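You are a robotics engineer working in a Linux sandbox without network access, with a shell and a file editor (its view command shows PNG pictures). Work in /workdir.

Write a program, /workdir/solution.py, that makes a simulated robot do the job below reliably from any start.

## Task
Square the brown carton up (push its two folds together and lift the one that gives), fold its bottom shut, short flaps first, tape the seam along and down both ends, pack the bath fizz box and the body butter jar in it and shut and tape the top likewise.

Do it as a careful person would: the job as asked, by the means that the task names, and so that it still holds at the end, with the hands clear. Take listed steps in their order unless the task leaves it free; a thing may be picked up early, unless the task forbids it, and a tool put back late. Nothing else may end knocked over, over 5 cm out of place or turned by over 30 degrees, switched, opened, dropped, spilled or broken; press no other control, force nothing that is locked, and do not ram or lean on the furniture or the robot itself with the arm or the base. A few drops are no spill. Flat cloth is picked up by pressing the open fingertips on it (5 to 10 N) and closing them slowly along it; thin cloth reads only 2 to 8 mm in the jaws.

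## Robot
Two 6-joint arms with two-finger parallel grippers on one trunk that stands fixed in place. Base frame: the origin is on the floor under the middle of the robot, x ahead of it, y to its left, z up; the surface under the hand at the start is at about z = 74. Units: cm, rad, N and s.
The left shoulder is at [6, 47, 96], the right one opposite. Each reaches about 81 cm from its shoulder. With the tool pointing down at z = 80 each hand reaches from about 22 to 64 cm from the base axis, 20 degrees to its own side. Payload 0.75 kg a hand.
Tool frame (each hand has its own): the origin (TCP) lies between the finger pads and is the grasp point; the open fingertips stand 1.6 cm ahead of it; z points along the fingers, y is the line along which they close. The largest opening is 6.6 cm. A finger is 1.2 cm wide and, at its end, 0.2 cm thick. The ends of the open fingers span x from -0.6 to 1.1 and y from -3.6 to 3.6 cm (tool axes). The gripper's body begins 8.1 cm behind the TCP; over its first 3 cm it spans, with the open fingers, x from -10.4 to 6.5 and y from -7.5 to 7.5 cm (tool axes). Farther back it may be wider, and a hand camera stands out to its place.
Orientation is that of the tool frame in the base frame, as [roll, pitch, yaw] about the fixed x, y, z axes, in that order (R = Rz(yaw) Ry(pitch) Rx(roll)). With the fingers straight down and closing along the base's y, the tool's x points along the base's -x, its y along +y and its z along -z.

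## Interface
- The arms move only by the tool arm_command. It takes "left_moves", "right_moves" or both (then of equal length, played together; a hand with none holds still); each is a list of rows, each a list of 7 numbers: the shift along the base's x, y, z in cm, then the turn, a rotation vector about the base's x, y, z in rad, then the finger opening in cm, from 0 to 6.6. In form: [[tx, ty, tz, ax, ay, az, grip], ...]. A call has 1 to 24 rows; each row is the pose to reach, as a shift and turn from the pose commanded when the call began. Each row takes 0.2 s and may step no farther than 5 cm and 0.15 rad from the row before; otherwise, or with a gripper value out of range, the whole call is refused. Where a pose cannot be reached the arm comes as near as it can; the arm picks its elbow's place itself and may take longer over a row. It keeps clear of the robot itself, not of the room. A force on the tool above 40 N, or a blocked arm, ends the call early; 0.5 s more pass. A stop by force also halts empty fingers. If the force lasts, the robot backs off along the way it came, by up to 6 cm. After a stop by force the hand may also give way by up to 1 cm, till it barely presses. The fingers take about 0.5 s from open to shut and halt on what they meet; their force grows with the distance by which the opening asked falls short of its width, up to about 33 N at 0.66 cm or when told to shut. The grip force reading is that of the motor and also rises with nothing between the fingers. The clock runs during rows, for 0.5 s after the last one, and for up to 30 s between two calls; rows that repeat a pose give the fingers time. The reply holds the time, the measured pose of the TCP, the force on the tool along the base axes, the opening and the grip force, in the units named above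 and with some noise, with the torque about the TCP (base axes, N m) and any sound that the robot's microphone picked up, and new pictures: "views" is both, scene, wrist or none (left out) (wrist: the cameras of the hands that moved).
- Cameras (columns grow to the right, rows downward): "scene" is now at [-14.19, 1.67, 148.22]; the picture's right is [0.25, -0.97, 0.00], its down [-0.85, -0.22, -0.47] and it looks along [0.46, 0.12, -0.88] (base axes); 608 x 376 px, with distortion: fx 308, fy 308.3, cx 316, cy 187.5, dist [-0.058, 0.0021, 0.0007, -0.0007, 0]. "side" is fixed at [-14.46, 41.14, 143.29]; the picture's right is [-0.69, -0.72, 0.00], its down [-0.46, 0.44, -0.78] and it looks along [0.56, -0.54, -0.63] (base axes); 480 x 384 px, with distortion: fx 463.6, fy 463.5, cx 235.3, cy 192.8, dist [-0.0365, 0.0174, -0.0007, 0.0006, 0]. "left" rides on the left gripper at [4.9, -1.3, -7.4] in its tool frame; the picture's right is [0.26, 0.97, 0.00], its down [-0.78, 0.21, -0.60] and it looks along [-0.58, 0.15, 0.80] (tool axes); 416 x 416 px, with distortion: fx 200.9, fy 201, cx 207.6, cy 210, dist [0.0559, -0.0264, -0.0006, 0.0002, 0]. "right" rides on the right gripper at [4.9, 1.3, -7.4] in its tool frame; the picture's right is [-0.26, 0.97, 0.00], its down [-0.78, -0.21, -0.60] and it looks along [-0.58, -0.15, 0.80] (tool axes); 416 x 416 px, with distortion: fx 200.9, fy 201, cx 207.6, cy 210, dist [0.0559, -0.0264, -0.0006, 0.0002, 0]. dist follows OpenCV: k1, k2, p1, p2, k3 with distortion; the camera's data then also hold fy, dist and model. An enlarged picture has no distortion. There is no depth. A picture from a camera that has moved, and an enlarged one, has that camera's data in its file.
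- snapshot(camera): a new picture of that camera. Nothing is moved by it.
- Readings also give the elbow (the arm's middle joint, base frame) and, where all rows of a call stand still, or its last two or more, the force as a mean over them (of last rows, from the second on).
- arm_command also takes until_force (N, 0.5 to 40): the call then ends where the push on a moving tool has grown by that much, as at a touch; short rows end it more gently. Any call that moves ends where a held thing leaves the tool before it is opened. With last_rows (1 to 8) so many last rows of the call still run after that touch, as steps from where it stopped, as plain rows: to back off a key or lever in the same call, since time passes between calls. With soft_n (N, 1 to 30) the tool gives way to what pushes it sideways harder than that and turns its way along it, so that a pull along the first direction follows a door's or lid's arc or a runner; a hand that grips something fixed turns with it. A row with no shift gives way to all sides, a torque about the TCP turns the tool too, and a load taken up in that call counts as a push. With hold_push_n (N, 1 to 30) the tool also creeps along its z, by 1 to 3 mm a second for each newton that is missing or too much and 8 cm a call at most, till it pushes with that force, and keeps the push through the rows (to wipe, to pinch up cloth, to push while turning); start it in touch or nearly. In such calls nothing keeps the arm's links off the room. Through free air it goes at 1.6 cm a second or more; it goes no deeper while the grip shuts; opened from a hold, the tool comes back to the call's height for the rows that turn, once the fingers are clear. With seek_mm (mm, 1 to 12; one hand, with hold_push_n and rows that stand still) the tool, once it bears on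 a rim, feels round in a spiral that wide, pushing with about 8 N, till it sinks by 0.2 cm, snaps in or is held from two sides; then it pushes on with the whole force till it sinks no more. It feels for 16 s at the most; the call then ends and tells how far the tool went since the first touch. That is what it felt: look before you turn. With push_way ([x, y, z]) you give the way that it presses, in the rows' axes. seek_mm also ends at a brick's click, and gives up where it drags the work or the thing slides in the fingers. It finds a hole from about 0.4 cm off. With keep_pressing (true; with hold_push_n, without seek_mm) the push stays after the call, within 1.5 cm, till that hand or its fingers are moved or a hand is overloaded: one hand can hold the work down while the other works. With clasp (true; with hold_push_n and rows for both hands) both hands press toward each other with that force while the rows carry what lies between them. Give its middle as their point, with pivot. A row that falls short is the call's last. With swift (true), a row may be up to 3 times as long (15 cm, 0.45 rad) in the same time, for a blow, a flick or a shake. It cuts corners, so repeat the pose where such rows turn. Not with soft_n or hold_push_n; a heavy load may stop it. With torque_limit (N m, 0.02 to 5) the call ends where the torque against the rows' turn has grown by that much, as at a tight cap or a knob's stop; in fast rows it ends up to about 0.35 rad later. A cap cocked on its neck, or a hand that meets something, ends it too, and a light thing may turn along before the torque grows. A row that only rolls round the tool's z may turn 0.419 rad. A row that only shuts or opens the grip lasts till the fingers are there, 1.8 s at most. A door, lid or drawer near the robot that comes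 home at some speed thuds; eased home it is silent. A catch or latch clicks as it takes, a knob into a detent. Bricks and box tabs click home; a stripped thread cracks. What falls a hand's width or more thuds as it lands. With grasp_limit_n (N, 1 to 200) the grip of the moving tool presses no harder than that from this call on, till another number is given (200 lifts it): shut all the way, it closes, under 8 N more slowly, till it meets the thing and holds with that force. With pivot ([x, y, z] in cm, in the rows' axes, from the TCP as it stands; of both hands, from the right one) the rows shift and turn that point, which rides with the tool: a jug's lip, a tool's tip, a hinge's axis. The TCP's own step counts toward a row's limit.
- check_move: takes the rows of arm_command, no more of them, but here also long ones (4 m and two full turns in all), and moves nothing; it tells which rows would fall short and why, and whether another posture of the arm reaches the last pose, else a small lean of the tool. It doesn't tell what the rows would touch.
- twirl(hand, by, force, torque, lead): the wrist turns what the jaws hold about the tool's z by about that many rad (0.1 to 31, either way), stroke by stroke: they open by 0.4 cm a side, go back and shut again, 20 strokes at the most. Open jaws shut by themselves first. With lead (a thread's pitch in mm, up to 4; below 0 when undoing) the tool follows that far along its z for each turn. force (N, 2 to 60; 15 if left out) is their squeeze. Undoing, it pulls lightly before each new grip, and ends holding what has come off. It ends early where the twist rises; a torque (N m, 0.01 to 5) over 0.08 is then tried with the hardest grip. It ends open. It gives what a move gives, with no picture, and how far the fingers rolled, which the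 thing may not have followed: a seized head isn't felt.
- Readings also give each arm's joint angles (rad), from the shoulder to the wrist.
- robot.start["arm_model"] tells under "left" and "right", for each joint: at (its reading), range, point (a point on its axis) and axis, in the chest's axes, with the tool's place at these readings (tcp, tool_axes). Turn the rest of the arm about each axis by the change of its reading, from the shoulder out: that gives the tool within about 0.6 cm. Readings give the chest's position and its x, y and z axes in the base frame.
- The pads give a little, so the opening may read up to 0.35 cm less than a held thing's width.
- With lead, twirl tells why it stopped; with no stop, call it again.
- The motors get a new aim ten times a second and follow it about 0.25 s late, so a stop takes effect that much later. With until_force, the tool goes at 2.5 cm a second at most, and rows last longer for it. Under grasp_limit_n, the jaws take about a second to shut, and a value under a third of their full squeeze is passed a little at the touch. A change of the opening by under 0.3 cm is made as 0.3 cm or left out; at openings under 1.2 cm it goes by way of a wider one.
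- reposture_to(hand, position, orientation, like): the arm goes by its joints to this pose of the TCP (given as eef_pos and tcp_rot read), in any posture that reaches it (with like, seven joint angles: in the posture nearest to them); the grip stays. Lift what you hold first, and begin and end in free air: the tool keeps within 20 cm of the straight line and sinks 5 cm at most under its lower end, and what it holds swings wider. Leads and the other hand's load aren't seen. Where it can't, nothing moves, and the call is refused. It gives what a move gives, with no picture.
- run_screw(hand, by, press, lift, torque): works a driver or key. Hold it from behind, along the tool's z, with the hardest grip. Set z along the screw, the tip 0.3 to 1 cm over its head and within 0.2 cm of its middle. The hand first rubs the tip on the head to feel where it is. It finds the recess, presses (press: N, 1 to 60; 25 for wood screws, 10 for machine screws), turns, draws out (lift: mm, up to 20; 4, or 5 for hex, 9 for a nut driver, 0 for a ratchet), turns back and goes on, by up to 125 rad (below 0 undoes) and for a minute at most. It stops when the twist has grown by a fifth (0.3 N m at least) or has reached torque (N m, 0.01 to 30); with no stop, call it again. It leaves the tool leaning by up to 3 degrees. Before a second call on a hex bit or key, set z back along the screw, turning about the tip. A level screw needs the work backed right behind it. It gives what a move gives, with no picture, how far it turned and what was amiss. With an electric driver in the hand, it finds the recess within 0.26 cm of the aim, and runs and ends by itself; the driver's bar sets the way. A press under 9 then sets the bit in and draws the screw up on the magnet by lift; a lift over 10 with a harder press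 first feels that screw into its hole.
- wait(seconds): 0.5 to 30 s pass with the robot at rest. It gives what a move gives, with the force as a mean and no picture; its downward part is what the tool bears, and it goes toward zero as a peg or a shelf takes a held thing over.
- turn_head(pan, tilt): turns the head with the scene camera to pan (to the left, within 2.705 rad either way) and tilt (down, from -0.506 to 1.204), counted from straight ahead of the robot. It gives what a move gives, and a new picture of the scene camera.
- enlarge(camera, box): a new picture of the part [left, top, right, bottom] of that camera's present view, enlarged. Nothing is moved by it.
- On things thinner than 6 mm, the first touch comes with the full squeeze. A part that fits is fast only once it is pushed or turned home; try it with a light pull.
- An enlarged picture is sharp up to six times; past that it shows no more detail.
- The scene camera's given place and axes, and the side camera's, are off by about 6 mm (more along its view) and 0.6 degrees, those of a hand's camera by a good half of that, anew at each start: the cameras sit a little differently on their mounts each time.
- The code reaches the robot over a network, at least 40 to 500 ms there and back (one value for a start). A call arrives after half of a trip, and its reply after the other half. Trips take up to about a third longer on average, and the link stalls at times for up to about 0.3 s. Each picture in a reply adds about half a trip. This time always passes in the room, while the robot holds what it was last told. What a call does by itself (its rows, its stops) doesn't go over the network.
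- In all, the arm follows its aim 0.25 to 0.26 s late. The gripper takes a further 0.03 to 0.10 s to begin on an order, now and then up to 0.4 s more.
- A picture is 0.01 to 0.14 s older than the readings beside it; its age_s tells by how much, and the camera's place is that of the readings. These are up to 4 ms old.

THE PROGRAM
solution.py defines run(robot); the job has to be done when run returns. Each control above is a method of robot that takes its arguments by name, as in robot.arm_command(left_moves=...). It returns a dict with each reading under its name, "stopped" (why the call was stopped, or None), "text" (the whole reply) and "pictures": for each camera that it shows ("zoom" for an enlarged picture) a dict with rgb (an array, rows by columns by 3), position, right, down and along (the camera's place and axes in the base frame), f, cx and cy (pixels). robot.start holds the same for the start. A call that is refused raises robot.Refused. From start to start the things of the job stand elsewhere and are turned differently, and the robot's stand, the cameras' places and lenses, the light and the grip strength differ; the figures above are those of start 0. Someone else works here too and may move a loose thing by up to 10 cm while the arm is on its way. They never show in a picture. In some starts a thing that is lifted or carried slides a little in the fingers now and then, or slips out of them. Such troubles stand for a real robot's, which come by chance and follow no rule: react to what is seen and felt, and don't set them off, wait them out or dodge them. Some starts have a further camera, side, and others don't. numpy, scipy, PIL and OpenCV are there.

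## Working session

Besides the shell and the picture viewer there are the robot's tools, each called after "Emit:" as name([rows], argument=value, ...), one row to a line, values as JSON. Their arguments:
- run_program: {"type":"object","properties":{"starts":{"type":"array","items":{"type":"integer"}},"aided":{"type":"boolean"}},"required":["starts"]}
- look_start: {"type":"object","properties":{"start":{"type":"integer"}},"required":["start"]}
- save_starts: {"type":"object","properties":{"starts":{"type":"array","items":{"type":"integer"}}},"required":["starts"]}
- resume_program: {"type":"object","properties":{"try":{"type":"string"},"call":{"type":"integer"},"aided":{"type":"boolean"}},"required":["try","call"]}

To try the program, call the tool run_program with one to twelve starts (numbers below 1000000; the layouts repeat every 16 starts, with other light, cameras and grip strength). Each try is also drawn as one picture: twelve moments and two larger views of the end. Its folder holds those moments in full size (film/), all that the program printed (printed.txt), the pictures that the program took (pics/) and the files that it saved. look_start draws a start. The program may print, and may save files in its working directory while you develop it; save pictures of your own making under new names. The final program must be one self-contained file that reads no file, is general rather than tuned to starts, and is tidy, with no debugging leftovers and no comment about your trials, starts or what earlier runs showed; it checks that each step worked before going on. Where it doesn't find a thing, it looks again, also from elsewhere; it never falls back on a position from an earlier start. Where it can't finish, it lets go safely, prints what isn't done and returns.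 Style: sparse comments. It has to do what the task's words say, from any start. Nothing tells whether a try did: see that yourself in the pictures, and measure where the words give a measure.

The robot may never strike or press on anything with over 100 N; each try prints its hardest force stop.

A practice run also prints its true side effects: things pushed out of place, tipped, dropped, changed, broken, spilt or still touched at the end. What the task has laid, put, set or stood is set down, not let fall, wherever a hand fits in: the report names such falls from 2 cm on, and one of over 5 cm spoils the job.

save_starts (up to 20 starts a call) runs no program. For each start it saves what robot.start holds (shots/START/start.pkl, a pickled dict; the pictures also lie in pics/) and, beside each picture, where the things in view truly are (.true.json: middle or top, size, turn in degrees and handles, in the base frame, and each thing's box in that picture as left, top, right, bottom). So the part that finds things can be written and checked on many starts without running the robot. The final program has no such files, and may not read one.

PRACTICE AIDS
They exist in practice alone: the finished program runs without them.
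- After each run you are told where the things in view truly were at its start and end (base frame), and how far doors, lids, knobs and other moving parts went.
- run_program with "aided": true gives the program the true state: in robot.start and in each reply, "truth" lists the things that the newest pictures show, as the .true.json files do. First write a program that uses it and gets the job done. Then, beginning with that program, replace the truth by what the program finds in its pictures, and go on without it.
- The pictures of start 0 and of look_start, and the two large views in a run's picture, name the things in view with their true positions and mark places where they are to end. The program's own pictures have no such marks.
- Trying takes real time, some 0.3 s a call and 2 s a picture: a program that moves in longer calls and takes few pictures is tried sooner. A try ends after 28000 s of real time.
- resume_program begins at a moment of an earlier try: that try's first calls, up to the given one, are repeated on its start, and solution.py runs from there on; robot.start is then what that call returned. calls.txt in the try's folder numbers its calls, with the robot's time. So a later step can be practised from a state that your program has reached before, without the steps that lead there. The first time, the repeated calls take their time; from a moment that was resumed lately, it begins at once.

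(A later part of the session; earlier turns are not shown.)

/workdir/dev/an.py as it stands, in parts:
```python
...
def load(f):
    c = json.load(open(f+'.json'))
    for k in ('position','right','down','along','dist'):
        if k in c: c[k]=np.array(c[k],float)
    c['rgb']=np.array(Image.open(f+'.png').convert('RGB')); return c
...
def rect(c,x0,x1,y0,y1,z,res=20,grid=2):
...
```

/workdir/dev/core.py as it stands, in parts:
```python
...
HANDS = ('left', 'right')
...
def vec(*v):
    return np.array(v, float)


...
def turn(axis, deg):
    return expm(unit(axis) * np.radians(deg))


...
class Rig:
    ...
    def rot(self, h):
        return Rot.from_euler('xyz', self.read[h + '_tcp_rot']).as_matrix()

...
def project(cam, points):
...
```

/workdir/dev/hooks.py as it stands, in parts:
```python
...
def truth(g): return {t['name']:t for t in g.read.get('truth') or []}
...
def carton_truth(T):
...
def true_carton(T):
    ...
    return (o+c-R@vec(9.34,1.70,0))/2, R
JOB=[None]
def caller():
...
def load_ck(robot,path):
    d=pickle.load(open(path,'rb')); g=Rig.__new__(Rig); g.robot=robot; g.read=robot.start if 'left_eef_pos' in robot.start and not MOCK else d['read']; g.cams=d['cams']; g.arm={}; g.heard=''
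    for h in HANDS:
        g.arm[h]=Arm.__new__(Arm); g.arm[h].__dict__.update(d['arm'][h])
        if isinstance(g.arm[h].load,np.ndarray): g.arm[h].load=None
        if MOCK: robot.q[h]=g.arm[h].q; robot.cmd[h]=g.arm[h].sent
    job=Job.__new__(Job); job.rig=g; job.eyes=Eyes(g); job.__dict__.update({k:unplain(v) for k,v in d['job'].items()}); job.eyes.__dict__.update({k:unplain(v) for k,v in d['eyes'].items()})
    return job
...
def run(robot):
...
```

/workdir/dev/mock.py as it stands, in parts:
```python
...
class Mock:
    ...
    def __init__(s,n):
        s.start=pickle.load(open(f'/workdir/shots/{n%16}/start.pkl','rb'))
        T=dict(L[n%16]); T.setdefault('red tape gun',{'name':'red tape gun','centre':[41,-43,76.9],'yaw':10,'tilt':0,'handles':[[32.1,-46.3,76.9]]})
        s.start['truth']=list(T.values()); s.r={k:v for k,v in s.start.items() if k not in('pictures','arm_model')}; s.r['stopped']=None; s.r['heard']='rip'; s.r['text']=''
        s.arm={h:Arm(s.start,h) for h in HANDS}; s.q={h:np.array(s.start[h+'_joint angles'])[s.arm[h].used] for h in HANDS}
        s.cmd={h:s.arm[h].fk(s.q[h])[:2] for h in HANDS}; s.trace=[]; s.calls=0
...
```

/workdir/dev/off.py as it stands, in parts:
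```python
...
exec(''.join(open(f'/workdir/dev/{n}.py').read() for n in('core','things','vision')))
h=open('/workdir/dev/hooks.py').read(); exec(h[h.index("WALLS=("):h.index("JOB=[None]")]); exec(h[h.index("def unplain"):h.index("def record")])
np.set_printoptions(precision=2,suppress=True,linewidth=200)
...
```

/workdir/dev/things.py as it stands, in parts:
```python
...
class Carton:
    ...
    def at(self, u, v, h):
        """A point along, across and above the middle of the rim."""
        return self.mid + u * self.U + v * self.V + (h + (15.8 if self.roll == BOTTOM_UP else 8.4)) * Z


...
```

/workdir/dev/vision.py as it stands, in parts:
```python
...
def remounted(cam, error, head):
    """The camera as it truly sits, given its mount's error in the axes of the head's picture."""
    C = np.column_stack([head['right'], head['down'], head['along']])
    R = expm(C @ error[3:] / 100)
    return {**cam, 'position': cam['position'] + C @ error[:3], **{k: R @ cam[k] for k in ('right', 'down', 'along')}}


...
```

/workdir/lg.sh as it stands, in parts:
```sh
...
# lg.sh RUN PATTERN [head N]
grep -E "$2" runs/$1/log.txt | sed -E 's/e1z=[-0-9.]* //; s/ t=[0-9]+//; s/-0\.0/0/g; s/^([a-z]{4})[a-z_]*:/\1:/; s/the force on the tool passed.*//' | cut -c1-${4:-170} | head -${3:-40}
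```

```bash
cd /workdir; cat > lk.py <<'EOF'
#!/usr/bin/env python3
"""lk.py RUN [pattern] : list the recorded looks"""
import sys,glob,pickle,re
for f in sorted(glob.glob(f'/workdir/runs/{sys.argv[1]}/look_*.pkl')):
    d=pickle.load(open(f,'rb')); s=f"{f[-7:-4]}:{d['kind']}/{d['tag']}@{d['read']['clock']:.0f}"
    if len(sys.argv)<3 or re.search(sys.argv[2],s): print(s,end='  ')
print()
EOF
chmod +x lk.py; ./lk.py 067_start19 roll_over; cat mont.py; ./ro.py turn_over 067_start19 | cut -c1-100 | head -60
```

```text
018:carton/roll_over:3@132  019:carton/roll_over:22@142  020:carton/roll_over:38@165  021:carton/roll_over:38@170  022:carton/roll_over:38@175  023:carton/roll_over:38@177  024:carton/roll_over:48@191  026:carton/roll_over:3@204  027:carton/roll_over:22@213  028:carton/roll_over:38@233  029:carton/roll_over:38@236  030:carton/roll_over:48@248  059:carton/roll_over:3@508  060:carton/roll_over:22@518  061:carton/roll_over:38@545  062:carton/roll_over:38@548  063:carton/roll_over:38@551  064:carton/roll_over:38@554  065:carton/roll_over:48@569  067:carton/roll_over:3@582  068:carton/roll_over:22@591  069:carton/roll_over:38@617  070:carton/roll_over:38@622  071:carton/roll_over:38@626  072:carton/roll_over:38@632  073:carton/roll_over:48@649  075:carton/roll_over:3@660  076:carton/roll_over:22@669  078:carton/roll_over:3@710  079:carton/roll_over:22@719  080:carton/roll_over:38@735  081:carton/roll_over:38@742  082:carton/roll_over:38@746  083:carton/roll_over:38@750  084:carton/roll_over:48@768  
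import sys
from PIL import Image, ImageDraw
def mont(files, out, cols=2, scale=1.0):
    ims=[Image.open(f).convert('RGB') for f in files]
    ims=[i.resize((int(i.width*scale),int(i.height*scale)),Image.LANCZOS) for i in ims]
    w=max(i.width for i in ims); h=max(i.height for i in ims)
    W=Image.new('RGB',(w*cols,h*((len(ims)+cols-1)//cols)))
    for j,im in enumerate(ims):
        ImageDraw.Draw(im).text((3,3),files[j].split('/')[-1][:-4],fill=(255,255,0))
        W.paste(im,((j%cols)*w,(j//cols)*h))
    W.save(out)
if __name__=='__main__':
    mont(sys.argv[4:], sys.argv[1], int(sys.argv[2]), float(sys.argv[3]))
067_start19
  eze:3 36.4,-5.8,86.0 y-15 th91 p- pinch=1.5 dx=1.4,0.2 F=20,-19
  er:29 36.5,-5.9,89.2 y-17 th91 p-83 pinch=1.3 dx=1.2,-0.1 F=9,-5
  er:31 37.5,-5.5,92.9 y-18 th91 p-60 pinch=1.5 dx=1.3,0.1 F=3,-6
  er:31 37.9,-5.1,92.0 y162 th91 p-30 pinch=1.5 dx=1.5,0.1 F=10,-10
  er:31 38.3,-4.9,86.8 y162 th91 p- pinch=1.5 dx=1.3,0.2 F=8,-14
  er:31 38.2,-4.3,87.7 y167 th91 p30 pinch=1.5 dx=1.0,0.3 F=9,-6
  er:31 38.1,-3.8,85.1 y-20 th91 p60 pinch=1.0 dx=1.0,0.1 F=14,-13
  er:31 35.6,-2.7,78.5 y-20 th91 p- pinch=1.4 dx=1.5,-0.1 F=20,-14
  er:34 35.8,-2.9,78.5 y-20 th91 p- pinch=1.3 dx=1.7,-0.0 F=20,-15
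   see 36,-3,-20,0,0,0,0,0 err 0.0,-0.0,-0.3,-1.4
  er:43 35.7,-3.5,78.5 y-18 th91 p- pinch=1.2 dx=1.9,0.0 F=19,-12
   see 36,-3,-17,0,0,0,0,0 err 0.1,0.0,0.6,-1.4
  er:43 35.4,-3.5,78.5 y-17 th91 p- pinch=1.2 dx=1.9,0.0 F=17,-12
   see 35,-3,-17,0,0,0,0,0 err 0.0,0.0,0.3,-1.4
  er:43 35.2,-3.4,78.5 y-18 th91 p- pinch=1.2 dx=1.8,-0.1 F=19,-11
   see 35,-3,-18,0,0,0,0,0 err 0.0,0.1,0.5,-1.4
  er:43 35.7,-2.3,78.5 y-30 th91 p- pinch=0.8 dx=1.3,-0.3 F=13,-8
  er:45 35.4,-2.4,78.5 y-30 th91 p- pinch=-0.2 dx=0.0,-0.0 F=-10,5
  RETRY
  eze:3 36.1,-2.0,79.5 y-35 th91 p82 pinch=1.3 dx=1.3,-0.5 F=14,-16
  er:29 36.3,-1.6,79.6 y-34 th91 p81 pinch=1.0 dx=1.4,-0.7 F=2,-1
  er:31 36.1,-1.5,79.5 y-33 th91 p82 pinch=1.5 dx=1.2,-0.4 F=-2,-11
  er:31 35.8,-1.5,79.4 y-30 th91 p83 pinch=1.6 dx=1.3,-0.3 F=-3,-12
  er:31 35.6,-1.4,79.4 y-28 th91 p83 pinch=1.5 dx=1.3,-0.3 F=-2,-13
  er:31 35.2,-1.5,79.3 y-26 th91 p83 pinch=1.6 dx=1.3,-0.2 F=-2,-13
  er:31 35.0,-1.5,79.4 y-24 th91 p83 pinch=1.6 dx=1.5,-0.2 F=2,-13
  er:31 34.5,-2.0,79.2 y-22 th91 p84 pinch=1.7 dx=1.4,-0.2 F=8,-13
  er:34 34.5,-2.0,79.2 y-21 th91 p84 pinch=1.8 dx=1.3,-0.1 F=7,-14
  er:34 34.5,-2.1,79.2 y-21 th91 p84 pinch=1.8 dx=1.3,-0.1 F=7,-12
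   see 35,-2,-25,0,0,0,0,0 err 0.6,0.0,-4.1,-1.4
  er:43 33.3,-3.4,79.2 y-16 th91 p84 pinch=1.7 dx=1.7,0.1 F=15,-13
   see 34,-4,-18,0,0,0,0,0 err 0.3,-0.6,-1.4,-1.4
  er:43 34.1,-1.5,78.5 y-27 th91 p- pinch=1.4 dx=1.2,-0.3 F=14,-10
   see 34,-1,-28,0,0,0,0,0 err -0.0,0.2,-1.2,-1.4
  er:43 32.7,-2.5,78.5 y-33 th91 p- pinch=-0.1 dx=0.0,-0.1 F=11,-3
   see 33,-2,-34,0,0,0,0,0 err 0.0,0.1,-0.9,-1.4
  er:43 32.6,-2.5,78.5 y-33 th91 p- pinch=-0.1 dx=0.1,-0.1 F=5,-2
  er:45 32.6,-2.5,78.5 y-33 th91 p- pinch=0.0 dx=0.1,-0.1 F=-11,3
  RETRY
  eze:3 32.6,-2.5,78.5 y-33 th91 p- pinch=2.7 dx=1.2,-0.0 F=0,-6
  er:29 32.6,-2.5,78.5 y-33 th91 p- pinch=2.8 dx=0.8,-0.0 F=-4,-6
  er:31 32.6,-2.5,78.5 y-33 th91 p- pinch=2.4 dx=2.4,0.1 F=-8,-6
  er:31 32.8,-2.3,78.5 y-32 th91 p- pinch=2.8 dx=3.0,0.1 F=-8,-6
  er:31 32.9,-2.2,78.5 y-31 th91 p- pinch=3.0 dx=2.9,0.1 F=-9,-5
  er:31 33.1,-2.0,78.5 y-31 th91 p- pinch=3.0 dx=2.9,0.1 F=-8,-4
  er:31 33.2,-1.8,78.5 y-30 th91 p- pinch=2.9 dx=2.7,0.1 F=-4,-4
  er:31 33.4,-1.6,78.5 y-29 th91 p- pinch=0.0 dx=0.0,0.1 F=-1,0
  RETRY
  eze:3 33.4,-1.6,78.5 y-29 th91 p- pinch=1.8 dx=1.3,0.0 F=5,-5
  er:29 33.4,-1.6,78.5 y-29 th91 p- pinch=1.8 dx=1.2,-0.2 F=-0,-6
  er:31 33.4,-1.6,78.5 y-29 th91 p- pinch=1.6 dx=1.1,0.0 F=-6,-4
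  er:31 33.4,-1.6,78.5 y-29 th91 p- pinch=1.7 dx=1.1,-0.0 F=-6,-6
  er:31 33.4,-1.6,78.5 y-29 th91 p- pinch=1.8 dx=1.1,0.0 F=-8,-3
  er:31 33.4,-1.6,78.5 y-29 th91 p- pinch=1.8 dx=1.1,-0.1 F=-9,-5
  er:31 33.4,-1.6,78.5 y-29 th91 p- pinch=1.7 dx=1.1,0.0 F=-2,-4
  er:31 33.4,-1.6,78.5 y-29 th91 p- pinch=1.8 dx=1.0,0.0 F=1,-4
  er:34 33.4,-1.6,78.5 y-29 th91 p- pinch=1.8 dx=1.0,0.2 F=1,-3
  er:34 33.4,-1.6,78.5 y-29 th91 p- pinch=1.9 dx=1.0,0.3 F=0,-4
   see 33,-1,-30,0,0,0,0,0 err -0.0,0.2,-1.2,-1.4
```

```bash
cd /workdir && for s in 17 25 26; do echo "-- $s";  grep -E "^tape:67 |^SEE held_gun tape:66" runs/067_start$s/log.txt | sed -E 's/^tape:67 t=[0-9]+ c=([0-9.]+),[^ ]*,([0-9]+)\.[0-9] /\1 \2 /; s/y-.*\| r [^ ]* e=/e=/; s/ F=.* roller / /; s/ d=[^ ]*//; s/lean=/L/; s/heard=//; s/SEE held_gun tape:66  //; s/ grip.*//' | cut -c1-110; done
```

```text
-- 17
err 0.8,-0.3,-0.5
32.5 85 e=-0.6,-0.1,-0.0 -12.0,0.8,-0.7 L36 T=0.61 f=-10,12,-2 
32.6 85 e=-0.7,-0.1,-0.0 -12.2,0.9,-1.1 L34 T=0.77 f=-10,13,-3  rip
32.6 85 e=-0.8,0.2,0.6 -12.1,1.0,-2.2 L35 T=0.78 f=-9,2,11  rip, snap
32.6 85 e=-1.3,0.3,0.5 -12.1,1.0,-2.2 L35 T=0.66 f=-14,11,7 
32.6 85 e=-1.3,0.7,2.7 -12.2,1.0,-2.3 L35 T=0.27 f=-15,2,23 
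32.9 85 e=-1.8,0.6,2.6 -12.2,0.8,-2.4 L35 T=0.58 f=-18,11,14 
err 0.0,0.2,0.7
36.0 78 e=-0.6,0.2,0.2 -12.1,-0.3,-2.0 L34 T=0.86 f=-9,13,-4 
36.0 78 e=-0.8,0.2,0.2 -12.2,-0.3,-2.1 L34 T=0.90 f=-10,12,-6  rip
36.0 78 e=-0.9,0.6,1.5 -12.0,-0.2,-2.2 L35 T=0.27 f=-9,4,13  snap
36.0 78 e=-1.6,0.7,1.5 -12.2,-0.3,-2.4 L34 T=0.68 f=-13,9,2 
36.1 78 e=-2.0,1.4,3.5 -12.3,-0.1,-2.4 L36 T=0.28 f=-17,3,24 
36.0 78 e=-2.3,1.2,3.7 -12.3,-0.2,-2.4 L34 T=0.35 f=-19,9,15 
-- 25
err -0.1,0.3,0.6
31.5 85 e=-0.7,0.1,0.1 -12.0,-0.5,-1.7 L33 T=0.72 f=-13,11,-3  rip
31.5 85 e=-0.8,0.2,0.3 -12.1,-0.5,-1.8 L32 T=0.82 f=-13,11,-5 
31.6 85 e=-1.0,0.5,1.5 -12.1,-0.5,-2.1 L33 T=0.70 f=-10,2,13  snap
31.6 85 e=-1.3,0.4,1.7 -12.1,-0.4,-2.1 L32 T=0.68 f=-16,9,6 
32.2 85 e=-1.7,0.9,3.3 -12.1,-0.5,-2.3 L35 T=0.38 f=-15,-0,24  rip, snap
32.2 85 e=-2.2,0.9,3.3 -12.1,-0.4,-2.4 L34 T=0.58 f=-21,7,15 
err 0.8,0.3,0.1
36.7 78 e=-0.8,0.1,0.0 -12.2,-0.5,-0.8 L35 T=0.83 f=-9,12,-4 
36.7 78 e=-0.8,0.2,0.1 -12.1,-0.5,-0.8 L34 T=0.90 f=-10,12,-6  rip
36.7 78 e=-0.8,0.4,0.5 -12.1,-0.4,-2.2 L34 T=0.58 f=-8,0,7  rip, snap
36.8 78 e=-1.3,0.4,0.6 -12.0,-0.4,-2.1 L34 T=0.76 f=-12,11,-2 
36.8 78 e=-1.7,1.1,2.5 -12.0,-0.4,-2.2 L35 T=0.28 f=-12,-1,20  rip, snap
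36.9 78 e=-2.2,1.1,2.7 -12.1,-0.3,-2.2 L34 T=0.51 f=-18,6,13 
-- 26
err 0.4,0.5,-0.4
33.1 85 e=-0.6,0.0,0.0 -12.2,-0.5,-0.7 L37 T=0.71 f=-10,13,-2 
33.1 85 e=-0.6,0.0,0.0 -12.0,-0.4,-0.9 L36 T=0.83 f=-11,13,-3  rip
33.2 85 e=-0.5,0.2,0.4 -12.1,-0.4,-2.4 L36 T=0.80 f=-8,1,6  rip, snap
33.2 85 e=-1.0,0.3,0.3 -12.2,-0.3,-2.4 L36 T=0.78 f=-12,8,3 
33.4 85 e=-1.3,0.7,2.3 -12.2,-0.3,-2.5 L38 T=0.21 f=-14,3,18 
33.4 85 e=-1.8,0.5,2.5 -12.2,-0.2,-2.5 L36 T=0.51 f=-17,7,11  rip, snap
err -0.2,0.4,0.0
35.0 78 e=-0.9,0.1,0.1 -12.0,-0.8,-1.3 L37 T=0.97 f=-11,14,-5  rip
35.0 78 e=-0.9,0.4,0.8 -12.0,-0.7,-2.2 L37 T=0.67 f=-8,-0,8  snap
35.0 78 e=-1.4,0.5,0.8 -12.3,-0.6,-2.5 L36 T=0.63 f=-14,10,-1 
35.0 78 e=-1.8,1.2,2.7 -12.1,-0.7,-2.4 L39 T=0.19 f=-14,1,19 
35.1 78 e=-2.4,1.1,2.9 -12.2,-0.6,-2.4 L38 T=0.39 f=-19,7,10  rip, snap
```

```bash
cd /workdir && for s in 17 25 26 28; do echo "-- $s"; awk '/^== 11 /{p=1} /^== 13 /{p=0} p' runs/067_start$s/log.txt | grep -E "^SEE (close_up|good|packed)|^pack:1[4-7]" | sed -E 's/ t=[0-9]+//; s/ th=.*\| l / l /; s/,78.5//; s/ o=[^ ]*//; s/ m=.*//' | cut -c1-150; done
```

```text
-- 17
SEE packed pack:7 False err 
SEE good pack:9  err -0.0,-0.0,0.0
SEE close_up pick:10  err 0.2,-0.6,0.2
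pack:14 c=36.4,-4.2 y-20 l 0.0,3.8,13.2 e=0.0,-0.2,0.1 F=-10,18,-7 | box -2.1,3.8,13.4 t9 | jar -10.5,34.3,-4.8 t0 
pack:16 c=36.4,-4.2 y-20 l -0.1,-2.6,1.2 e=-0.1,-0.2,-0.0 F=-9,21,-1 | box -2.3,-2.8,1.3 t9 | jar -10.5,34.3,-4.8 t0 
pack:17 c=36.3,-4.4 y-20 l -0.8,-2.0,-5.2 e=0.1,0.1,-0.4 F=11,-23,-6 | box -3.1,-2.2,-4.8 t4 | jar -10.7,34.4,-4.8 t0 
SEE packed pack:22 True err 
SEE packed pack:7 False err 
SEE good pack:9  err -0.1,-0.0,0.0
SEE close_up pick:10  err -1.1,0.5,-0.6
pack:14 c=35.9,-4.9 y-19 l 7.2,4.0,13.6 e=0.1,0.0,-0.1 F=-12,20,-5 | box -3.0,-2.0,-5.2 t0 | jar 7.1,3.7,13.1 t3 
pack:16 c=35.9,-4.9 y-19 l 6.9,2.1,0.7 e=-0.1,0.3,-1.0 F=2,-3,4 | box -3.1,-2.0,-5.2 t0 | jar 6.7,1.7,0.2 t3 
pack:17 c=35.9,-4.9 y-19 l 7.6,1.8,-4.3 e=0.1,-0.1,-0.0 F=-11,19,3 | box -3.1,-2.0,-5.2 t0 | jar 7.3,1.1,-4.9 t2 
SEE packed pack:22 True err 
-- 25
SEE packed pack:7 False err 
SEE good pack:9  err -0.1,-0.0,0.0
SEE close_up pick:10  err -0.0,0.6,0.2
pack:14 c=36.6,-6.5 y-18 l -0.1,3.9,13.1 e=-0.0,0.0,-0.1 F=-12,21,-8 | box -2.6,3.9,12.9 t2 | jar -6.0,22.6,-4.8 t0 
pack:16 c=36.6,-6.5 y-18 l 0.0,-2.5,1.2 e=0.1,-0.2,-0.0 F=-11,25,-1 | box -2.4,-2.6,1.0 t2 | jar -6.0,22.6,-4.8 t0 
pack:17 c=36.6,-6.5 y-18 l -0.9,-2.3,-5.0 e=0.1,-0.0,-0.2 F=13,-29,-6 | box -3.3,-2.4,-5.1 t1 | jar -6.0,22.6,-4.8 t0 
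SEE packed pack:22 True err 
SEE packed pack:7 False err 
SEE good pack:9  err 0.0,-0.0,0.0
SEE close_up pick:10  err 0.4,0.1,-0.0
pack:14 c=36.6,-7.5 y-16 l 7.2,4.2,13.7 e=0.1,-0.2,0.0 F=2,-4,3 | box -3.3,-2.3,-5.2 t0 | jar 5.9,4.2,13.0 t1 
pack:16 c=36.6,-7.5 y-16 l 7.2,1.8,1.6 e=-0.1,-0.1,-0.1 F=-13,23,-0 | box -3.3,-2.3,-5.2 t0 | jar 6.0,1.8,0.9 t1 
pack:17 c=36.6,-7.5 y-16 l 7.3,1.7,-4.2 e=-0.2,-0.1,0.0 F=-13,23,4 | box -3.3,-2.3,-5.2 t0 | jar 6.1,1.7,-5.0 t0 
SEE packed pack:22 True err 
-- 26
SEE packed pack:7 False err 
SEE good pack:9  err -0.3,-0.2,0.0
SEE close_up pick:10  err 0.0,0.3,0.1
pack:14 c=36.8,-3.4 y-18 l -0.0,3.8,13.1 e=0.0,-0.1,-0.1 F=-5,9,-4 | box -2.0,4.4,11.4 t37 | jar 4.0,36.2,-4.8 t0 
pack:16 c=36.8,-3.4 y-18 l 0.0,-2.7,1.0 e=-0.0,-0.2,-0.1 F=-8,18,-0 | box -1.8,-2.0,-0.6 t38 | jar 4.0,36.2,-4.8 t0 
pack:17 c=34.2,-2.9 y-21 l 2.0,-1.8,-4.8 e=0.1,0.1,0.0 F=10,-21,-6 | box -0.9,-1.4,-5.2 t0 | jar 4.8,36.9,-4.8 t0 
SEE packed pack:22 True err 
SEE packed pack:7 False err 
SEE good pack:9  err -0.4,-0.3,0.0
SEE close_up pick:10  err 0.4,-0.5,-0.3
pack:14 c=34.2,-2.9 y-21 l 7.1,3.7,13.6 e=0.0,-0.1,-0.1 F=-8,17,-4 | box -0.9,-1.4,-5.2 t0 | jar 5.8,4.4,12.9 t2 
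pack:16 c=34.2,-2.9 y-21 l 7.0,2.0,1.2 e=-0.0,0.1,-0.5 F=2,-2,3 | box -0.9,-1.4,-5.2 t0 | jar 5.8,2.7,0.6 t2 
pack:17 c=33.8,-2.6 y-20 l 8.1,1.5,-4.4 e=0.1,-0.2,-0.1 F=-8,13,2 | box -3.7,-1.8,-5.2 t0 | jar 6.1,2.2,-4.0 t68 
SEE packed pack:22 True err 
-- 28
SEE packed pack:7 False err 
SEE good pack:9  err -0.1,-0.0,0.0
SEE close_up pick:10  err -0.1,0.8,0.4
pack:14 c=34.5,-4.0 y-22 l 0.0,3.9,13.5 e=0.1,-0.2,0.3 F=-9,15,-7 | box -1.6,3.9,12.1 t25 | jar -8.0,27.4,-4.8 t0 
pack:16 c=34.5,-4.0 y-22 l -0.0,-2.4,1.1 e=-0.0,-0.2,-0.0 F=-7,19,-2 | box -1.7,-2.3,-0.2 t25 | jar -8.0,27.4,-4.8 t0 
pack:17 c=32.9,-3.5 y-22 l 1.1,-2.2,-4.4 e=0.2,-0.1,0.4 F=10,-21,-4 | box -1.0,-2.0,-5.1 t1 | jar -6.4,27.5,-4.8 t0 
SEE packed pack:22 True err 
SEE packed pack:7 False err 
SEE good pack:9  err 0.0,0.0,0.0
SEE close_up pick:10  err -0.2,-0.5,-0.2
pack:14 c=32.8,-3.5 y-22 l 7.1,4.1,13.5 e=0.1,-0.1,-0.2 F=-5,7,-6 | box -1.1,-2.0,-5.2 t0 | jar 6.5,4.2,12.8 t0 
pack:16 c=32.8,-3.5 y-22 l 6.8,2.3,1.4 e=-0.1,0.2,-0.3 F=1,-2,3 | box -1.1,-2.0,-5.2 t0 | jar 6.2,2.5,0.7 t0 
pack:17 c=32.7,-3.4 y-22 l 7.8,1.9,-4.1 e=0.3,-0.2,0.2 F=-9,15,5 | box -3.5,-2.4,-5.2 t0 | jar 6.8,2.2,-4.1 t70 
SEE packed pack:22 True err 
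```

```bash
cd /workdir && grep -n "on_wall(-1" -B4 -A2 dev/job_old.py | cut -c1-120; ls -d runs/06[0-6]*; for s in 066_start17 066_start25 066_start26; do echo "-- $s"; n=$(grep -E "^tape:[0-9]+ " runs/$s/log.txt | grep -E "roller -1[12]\.[0-9],[^ ]*,-[0-9]" | sed -E 's/^tape:[0-9]+ t=[0-9]+ c=([0-9.]+),[^ ]*,([0-9]+)\.[0-9] /\1 \2 /; s/y-.*\| r [^ ]* e=/e=/; s/ F=.* roller / /; s/ d=[^ ]*//; s/lean=/L/; s/heard=//' | cut -c1-110); echo "$n"; done
```

```text
499-        run((-11.3, up + 0.3, 10), (-12.8, 1, 15), (-14, 1.5, 30))
500-        whole.append(listen())
501-        run((-14, 0.5, 42), speed=5)
502-        place(-13.3, -0.2, 42, -0.4)
503:        whole += on_wall(-1, 9.3, (-0.2, -2, -4.4), 42)
504-        run((-13.5, -4, 40), (-15, 4, 35), speed=6)
505-        self.path('left', steady(1, 3), raised(steady(1, 3), 6))
runs/060_start7
runs/061_start7
runs/062_start7
runs/063_start7
runs/064_start7
runs/065_start7
runs/066_start16
runs/066_start17
runs/066_start19
runs/066_start25
runs/066_start26
runs/066_start28
-- 066_start17
32.8 85 e=-0.6,0.1,0.3 -12.1,0.8,-1.5 L53 T=0.85 f=-13,12,-5  rip
32.8 85 e=-0.6,0.0,0.3 -12.0,0.9,-1.5 L53 T=0.90 f=-14,12,-5 
32.9 85 e=-0.6,0.0,0.1 -12.0,0.9,-3.4 L53 T=0.88 f=-7,1,2  rip
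32.9 85 e=-0.7,0.0,0.0 -12.1,0.9,-3.6 L53 T=0.91 f=-7,-1,-0 
32.9 85 e=-0.6,0.1,0.0 -12.1,0.9,-5.8 L53 T=0.86 f=-9,1,2 
32.9 85 e=-0.7,0.1,-0.0 -12.1,0.9,-5.8 L53 T=0.98 f=-7,-2,-1 
-- 066_start25
33.5 85 e=-0.0,-0.1,-0.3 -12.8,-1.5,-0.0 L61 T=0.60 f=-3,4,-3 
33.7 85 e=-0.8,0.1,0.2 -12.1,0.3,-1.4 L53 T=0.93 f=-15,10,-6  rip
33.7 85 e=-0.7,0.1,-0.1 -11.9,0.2,-3.3 L54 T=0.92 f=-7,0,2  rip
33.7 85 e=-0.7,0.2,-0.0 -12.0,0.6,-5.5 L54 T=0.91 f=-6,1,1  rip
40.9 78 e=-0.8,0.2,0.2 -12.2,-0.1,-1.5 L54 T=0.87 f=-13,12,-8  rip
40.9 78 e=-0.8,0.2,0.2 -12.2,-0.1,-1.5 L54 T=0.88 f=-12,11,-8  rip
41.0 78 e=-0.6,0.2,-0.5 -12.1,0.2,-3.9 L53 T=1.03 f=-4,-3,0  rip, snap, rip
41.0 78 e=-0.6,0.2,-0.3 -12.2,0.1,-6.1 L53 T=0.93 f=-6,1,0 
-- 066_start26
34.2 85 e=-0.8,-0.0,0.1 -12.2,0.4,-1.5 L54 T=0.95 f=-14,11,-6  rip
34.3 85 e=-0.8,0.0,-0.2 -12.1,0.3,-3.6 L54 T=0.94 f=-7,1,2  rip
34.3 85 e=-0.8,0.0,-0.1 -12.1,0.3,-5.7 L54 T=0.98 f=-7,-0,2 
```

```bash
cd /workdir && ./lk.py 067_start17 "gun/|gun_stays|held_gun/tape:66|packed"; cat > dev/rect.py <<'EOF'
import sys,pickle
exec(''.join(open(f'/workdir/dev/{n}.py').read() for n in('core','things','vision')))
def load(run,n):
    d=pickle.load(open(f'/workdir/runs/{run}/look_{n:03d}.pkl','rb')); cam=dict(d['cam']); cam['rgb']=cv2.imread(f'/workdir/runs/{run}/img_{n:03d}.png')[...,::-1]
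    if d['name']!='left' and d['error'] is not None: cam=remounted(cam,d['error'],d['head'])
    d['cam']=cam; return d
EOF
cat > /tmp/g.py <<'EOF'
exec(open('/workdir/dev/rect.py').read())
import glob
out=[]
for run in('067_start17','067_start26'):
  for f in sorted(glob.glob(f'/workdir/runs/{run}/look_*.pkl')):
    n=int(f[-7:-4]); d=load(run,n)
    if d['kind']=='gun' and d['name']=='zoom' and 'take' in d['tag']: break
  t=d['truth']['red tape gun']; G=turn(Z,t['yaw']); o=vec(*t['centre'])-G@vec(9.34,1.7,0)
  S=24; xs=np.arange(-8,27,1/S); ys=np.arange(10,-7,-1/S)
  P=o+np.stack([*np.meshgrid(xs,ys),np.full((len(ys),len(xs)),2.0)],-1)@G.T
  im=cv2.remap(np.ascontiguousarray(d['cam']['rgb'][...,::-1]),project(d['cam'],P).astype(np.float32),None,cv2.INTER_CUBIC)
  for x in range(-8,27,2): cv2.line(im,((x+8)*S,0),((x+8)*S,8),(0,0,0)); cv2.putText(im,str(x),((x+8)*S-5,20),0,0.35,(0,0,0))
  for y in range(-6,10,2): cv2.line(im,(0,(10-y)*S),(im.shape[1],(10-y)*S),(90,90,90)); cv2.putText(im,str(y),(2,(10-y)*S-2),0,0.35,(0,0,0))
  out.append(im)
cv2.imwrite('/workdir/pics/gunrect.png',np.vstack(out))
EOF
python3 /tmp/g.py
```

```text
009:gun/survey:7@23  010:gun/survey:7@23  042:gun/take_gun:4@368  043:gun_stays/take_gun:13@373  046:held_gun/tape:48@399  047:held_gun/tape:50@404  048:held_gun/tape:54@415  049:held_gun/tape:66@440  050:held_gun/tape:72@460  053:gun/put_gun_back:4@483  063:packed/pack:7@553  068:packed/pack:22@585  070:packed/pack:7@587  075:packed/pack:22@617  084:gun/take_gun:4@692  085:gun_stays/take_gun:13@697  088:held_gun/tape:48@722  089:held_gun/tape:50@727  090:held_gun/tape:54@739  093:held_gun/tape:48@755  094:held_gun/tape:50@760  095:held_gun/tape:54@770  096:held_gun/tape:66@795  097:held_gun/tape:72@816  100:gun/put_gun_back:4@839  
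```

View /workdir/pics/gunrect.png

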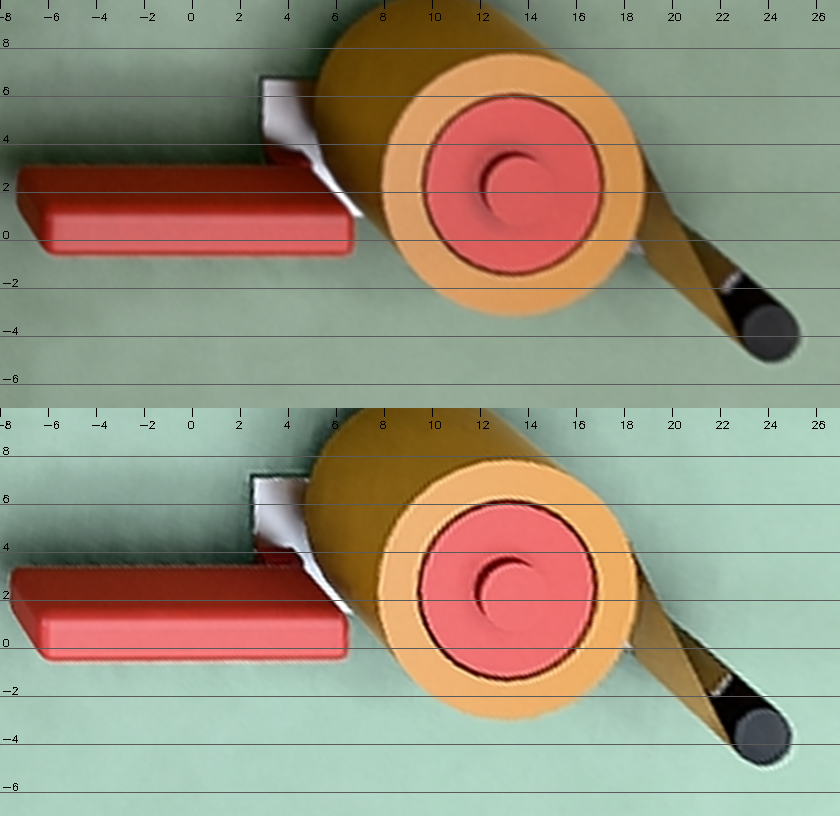

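```bash
cd /workdir && python3 mont.py pics/m.png 3 0.62 runs/067_start19/img_020.png runs/067_start19/img_023.png runs/067_start19/img_061.png runs/067_start19/img_064.png runs/067_start19/img_069.png runs/067_start16/img_0$(./lk.py 067_start16 roll_over:38 | cut -c2-3).png; python3 -c "
from PIL import Image; print(Image.open('/workdir/pics/m.png').size)"
```

```text
(1128, 468)
```

View /workdir/pics/m.png

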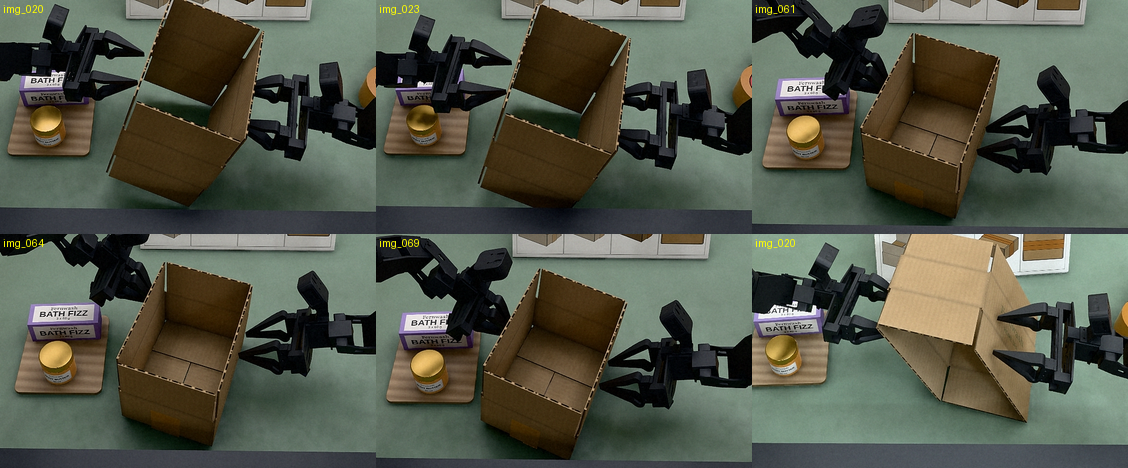

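```bash
cd /workdir && cat > dev/cont.py <<'EOF'
import sys,glob
exec(''.join(open(f'/workdir/dev/{n}.py').read() for n in('core','things','vision','job')))
src=open('/workdir/dev/hooks.py').read(); exec(src[:src.index('JOB=[None]')])
for d in sys.argv[3:]:
  for f in sorted(glob.glob(f'/workdir/runs/{d}*/truth.jsonl')):
    print(f.split('/')[3]); n=0; prev=None; lo,hi=float(sys.argv[1]),float(sys.argv[2]); rows=[json.loads(l) for l in open(f)]
    for i,r in enumerate(rows):
        if not lo<r['t']<hi or not r['truth']: continue
        tag=r['tag']
        if not(tag in('roll_over:25','roll_over:29','roll_over:31') or tag.startswith('squeeze') and rows[i+1]['tag']=='roll_over:29'): continue
        t=carton_truth({x['name']:x for x in r['truth']})
        if t is None: continue
        long,tube=t.R[:,0],t.R[:,1]; out=f"{tag[-2:]} th{t.th:.0f} side{np.degrees(np.arcsin(t.R[2,2])):.0f} "
        for h in HANDS:
            R=Rot.from_euler('xyz',r['r'][h+'_tcp_rot']).as_matrix(); p=vec(*r['r'][h+'_eef_pos'])+1.6*R[:,2]
            short=t.R@vec(np.cos(np.radians(t.th)),0,np.sin(np.radians(t.th))); s=np.sign((p-t.c)@short); q=p-t.c-s*7.7*short
            out+=f"| {h[0]} tube {q@tube:.1f} long {q@long:.1f} out {s*q@t.R[:,2]:.1f} tw {np.degrees(np.arcsin(R[:,1]@t.R[:,2])):.0f} "
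        print(' ',out); n+=1
        if n>=5: break
EOF
python3 dev/cont.py 100 260 067
```

```text
067_start16
  25 th87 side3 | l tube -2.0 long -3.5 out 1.1 tw 3 | r tube -1.6 long -3.3 out 1.7 tw -3 
  :3 th90 side-0 | l tube -1.9 long -3.2 out 0.5 tw -0 | r tube -1.6 long -3.4 out 0.3 tw 1 
  29 th91 side-0 | l tube -2.0 long -3.3 out 0.5 tw 0 | r tube -1.5 long -3.4 out 0.3 tw 0 
  31 th84 side3 | l tube -2.3 long -3.1 out 0.5 tw 0 | r tube -1.5 long -4.1 out 0.3 tw -0 
  31 th79 side5 | l tube -3.8 long -3.2 out 0.5 tw 1 | r tube -2.9 long -4.9 out 0.3 tw -1 
067_start17
  25 th81 side9 | l tube -1.6 long -3.8 out 1.5 tw 9 | r tube -1.9 long -3.2 out 1.3 tw -9 
  :3 th89 side1 | l tube -1.6 long -3.5 out 1.0 tw 1 | r tube -1.9 long -3.3 out 0.5 tw -1 
  29 th92 side1 | l tube -1.7 long -3.6 out 1.1 tw 2 | r tube -1.9 long -3.4 out 0.5 tw -1 
067_start19
  25 th90 side0 | l tube -1.9 long -3.3 out 1.4 tw 0 | r tube -1.8 long -3.2 out 1.3 tw 0 
  :3 th87 side3 | l tube -1.8 long -3.2 out -1.3 tw 3 | r tube -1.8 long -3.2 out 0.3 tw -2 
  29 th88 side2 | l tube -1.7 long -3.2 out -1.2 tw 3 | r tube -1.8 long -3.3 out 0.2 tw -1 
  31 th83 side-1 | l tube -0.3 long -2.2 out -1.0 tw 2 | r tube -2.1 long -3.2 out 0.2 tw -1 
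  31 th85 side-9 | l tube 1.1 long -2.3 out -1.1 tw 0 | r tube -2.1 long -3.0 out 0.2 tw -0 
067_start25
  25 th84 side6 | l tube -1.9 long -3.6 out 1.1 tw 6 | r tube -1.9 long -3.2 out 1.6 tw -6 
  :3 th89 side1 | l tube -1.8 long -3.4 out -0.1 tw 1 | r tube -1.8 long -3.3 out -0.3 tw -1 
  29 th91 side0 | l tube -1.7 long -3.3 out -0.1 tw 1 | r tube -1.8 long -3.3 out -0.3 tw 0 
  31 th92 side1 | l tube -1.3 long -3.1 out -0.1 tw 1 | r tube -1.6 long -2.4 out -0.1 tw -1 
  31 th93 side0 | l tube -0.8 long -3.2 out -0.2 tw 1 | r tube -1.0 long -1.8 out -0.0 tw -2 
067_start26
  25 th90 side0 | l tube -2.3 long -3.4 out 1.4 tw 0 | r tube -2.2 long -3.3 out 1.3 tw -0 
  :3 th91 side-1 | l tube -2.3 long -3.2 out 0.2 tw -0 | r tube -2.3 long -3.2 out 0.2 tw 1 
  29 th91 side-0 | l tube -2.4 long -3.2 out 0.2 tw 0 | r tube -2.2 long -3.2 out 0.3 tw 1 
  31 th84 side1 | l tube -2.6 long -2.2 out -0.0 tw -0 | r tube -2.1 long -3.5 out 0.2 tw 0 
  31 th78 side1 | l tube -2.1 long -1.3 out 0.0 tw 1 | r tube -2.2 long -3.7 out 0.3 tw -1 
067_start28
  25 th83 side7 | l tube -2.1 long -3.6 out 1.0 tw 7 | r tube -1.9 long -3.3 out 1.7 tw -7 
  :3 th90 side-0 | l tube -2.0 long -3.3 out -0.2 tw 0 | r tube -1.8 long -3.4 out -0.2 tw 0 
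  29 th91 side-1 | l tube -1.9 long -3.3 out -0.1 tw 0 | r tube -1.8 long -3.3 out -0.2 tw 1 
  31 th90 side1 | l tube -1.8 long -3.2 out -0.1 tw 0 | r tube -1.4 long -3.2 out -0.1 tw -0 
  31 th89 side3 | l tube -1.7 long -3.2 out -0.1 tw 1 | r tube -1.0 long -3.3 out -0.1 tw -1 
```

```bash
cd /workdir && cat > /tmp/w.py <<'EOF'
exec(open('/workdir/dev/rect.py').read())
src=open('/workdir/dev/hooks.py').read(); exec(src[:src.index('JOB=[None]')])
import glob
def wall(run,n):
    d=pickle.load(open(f'/workdir/runs/{run}/look_{n:03d}.pkl','rb')); cam=dict(d['cam']); cam['rgb']=cv2.imread(f'/workdir/runs/{run}/img_{n:03d}.png')[...,::-1]
    if d.get('error') is not None: cam=remounted(cam,d['error'],d['head'])
    c=true_carton(d['truth']); S=20
    P=np.array([[c.at(-10.9,v,h) for v in np.arange(8,-8,-1/S)] for h in np.arange(2,-10,-1/S)])
    im=cv2.remap(np.ascontiguousarray(cam['rgb'][...,::-1]),project(cam,P).astype(np.float32),None,cv2.INTER_CUBIC)
    im=np.clip(im*1.5,0,255).astype(np.uint8)
    for h in range(0,-9,-2): cv2.line(im,(0,(2-h)*S),(40,(2-h)*S),(255,255,255)); cv2.putText(im,str(h),(42,(2-h)*S+4),0,0.4,(255,255,255))
    cv2.putText(im,f'{run[:3]}/{run[9:]} {n} {d["tag"]}',(90,14),0,0.45,(0,255,255)); return im
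def find(run,pat):
    return [int(f[-7:-4]) for f in sorted(glob.glob(f'/workdir/runs/{run}/look_*.pkl')) if pat in pickle.load(open(f,'rb'))['tag']]
ims=[wall('067_start19',find('067_start19','tape:75')[0]),wall('067_start19',65),wall('067_start25',find('067_start25','tape:75')[-1])]
tags=[(int(f[-7:-4]),pickle.load(open(f,'rb'))) for f in sorted(glob.glob('/workdir/runs/066_start25/look_*.pkl'))]
L=[n for n,d in tags if d['kind']=='carton' and d['tag'].startswith('tape')]; S=[n for n,d in tags if d['kind']=='carton' and d['tag'].startswith('pack')]
print(L,S,[(n,d['kind'],d['tag']) for n,d in tags[-8:]])
ims+=[wall('066_start25',L[len(L)//2-1]),wall('066_start25',S[0]),wall('066_start25',L[-1])]
cv2.imwrite('/workdir/pics/m.png',np.vstack([np.hstack(ims[:3]),np.hstack(ims[3:])]))
EOF
python3 /tmp/w.py
```

```text
[29, 34, 57, 62] [43, 44, 48, 49] [(56, 'gun', 'take_gun:24'), (57, 'carton', 'tape:2'), (58, 'gun', 'tape:43'), (59, 'gun', 'tape:45'), (60, 'gun', 'tape:57'), (61, 'gun', 'tape:63'), (62, 'carton', 'tape:64'), (63, 'gun', 'return_gun:4')]
```

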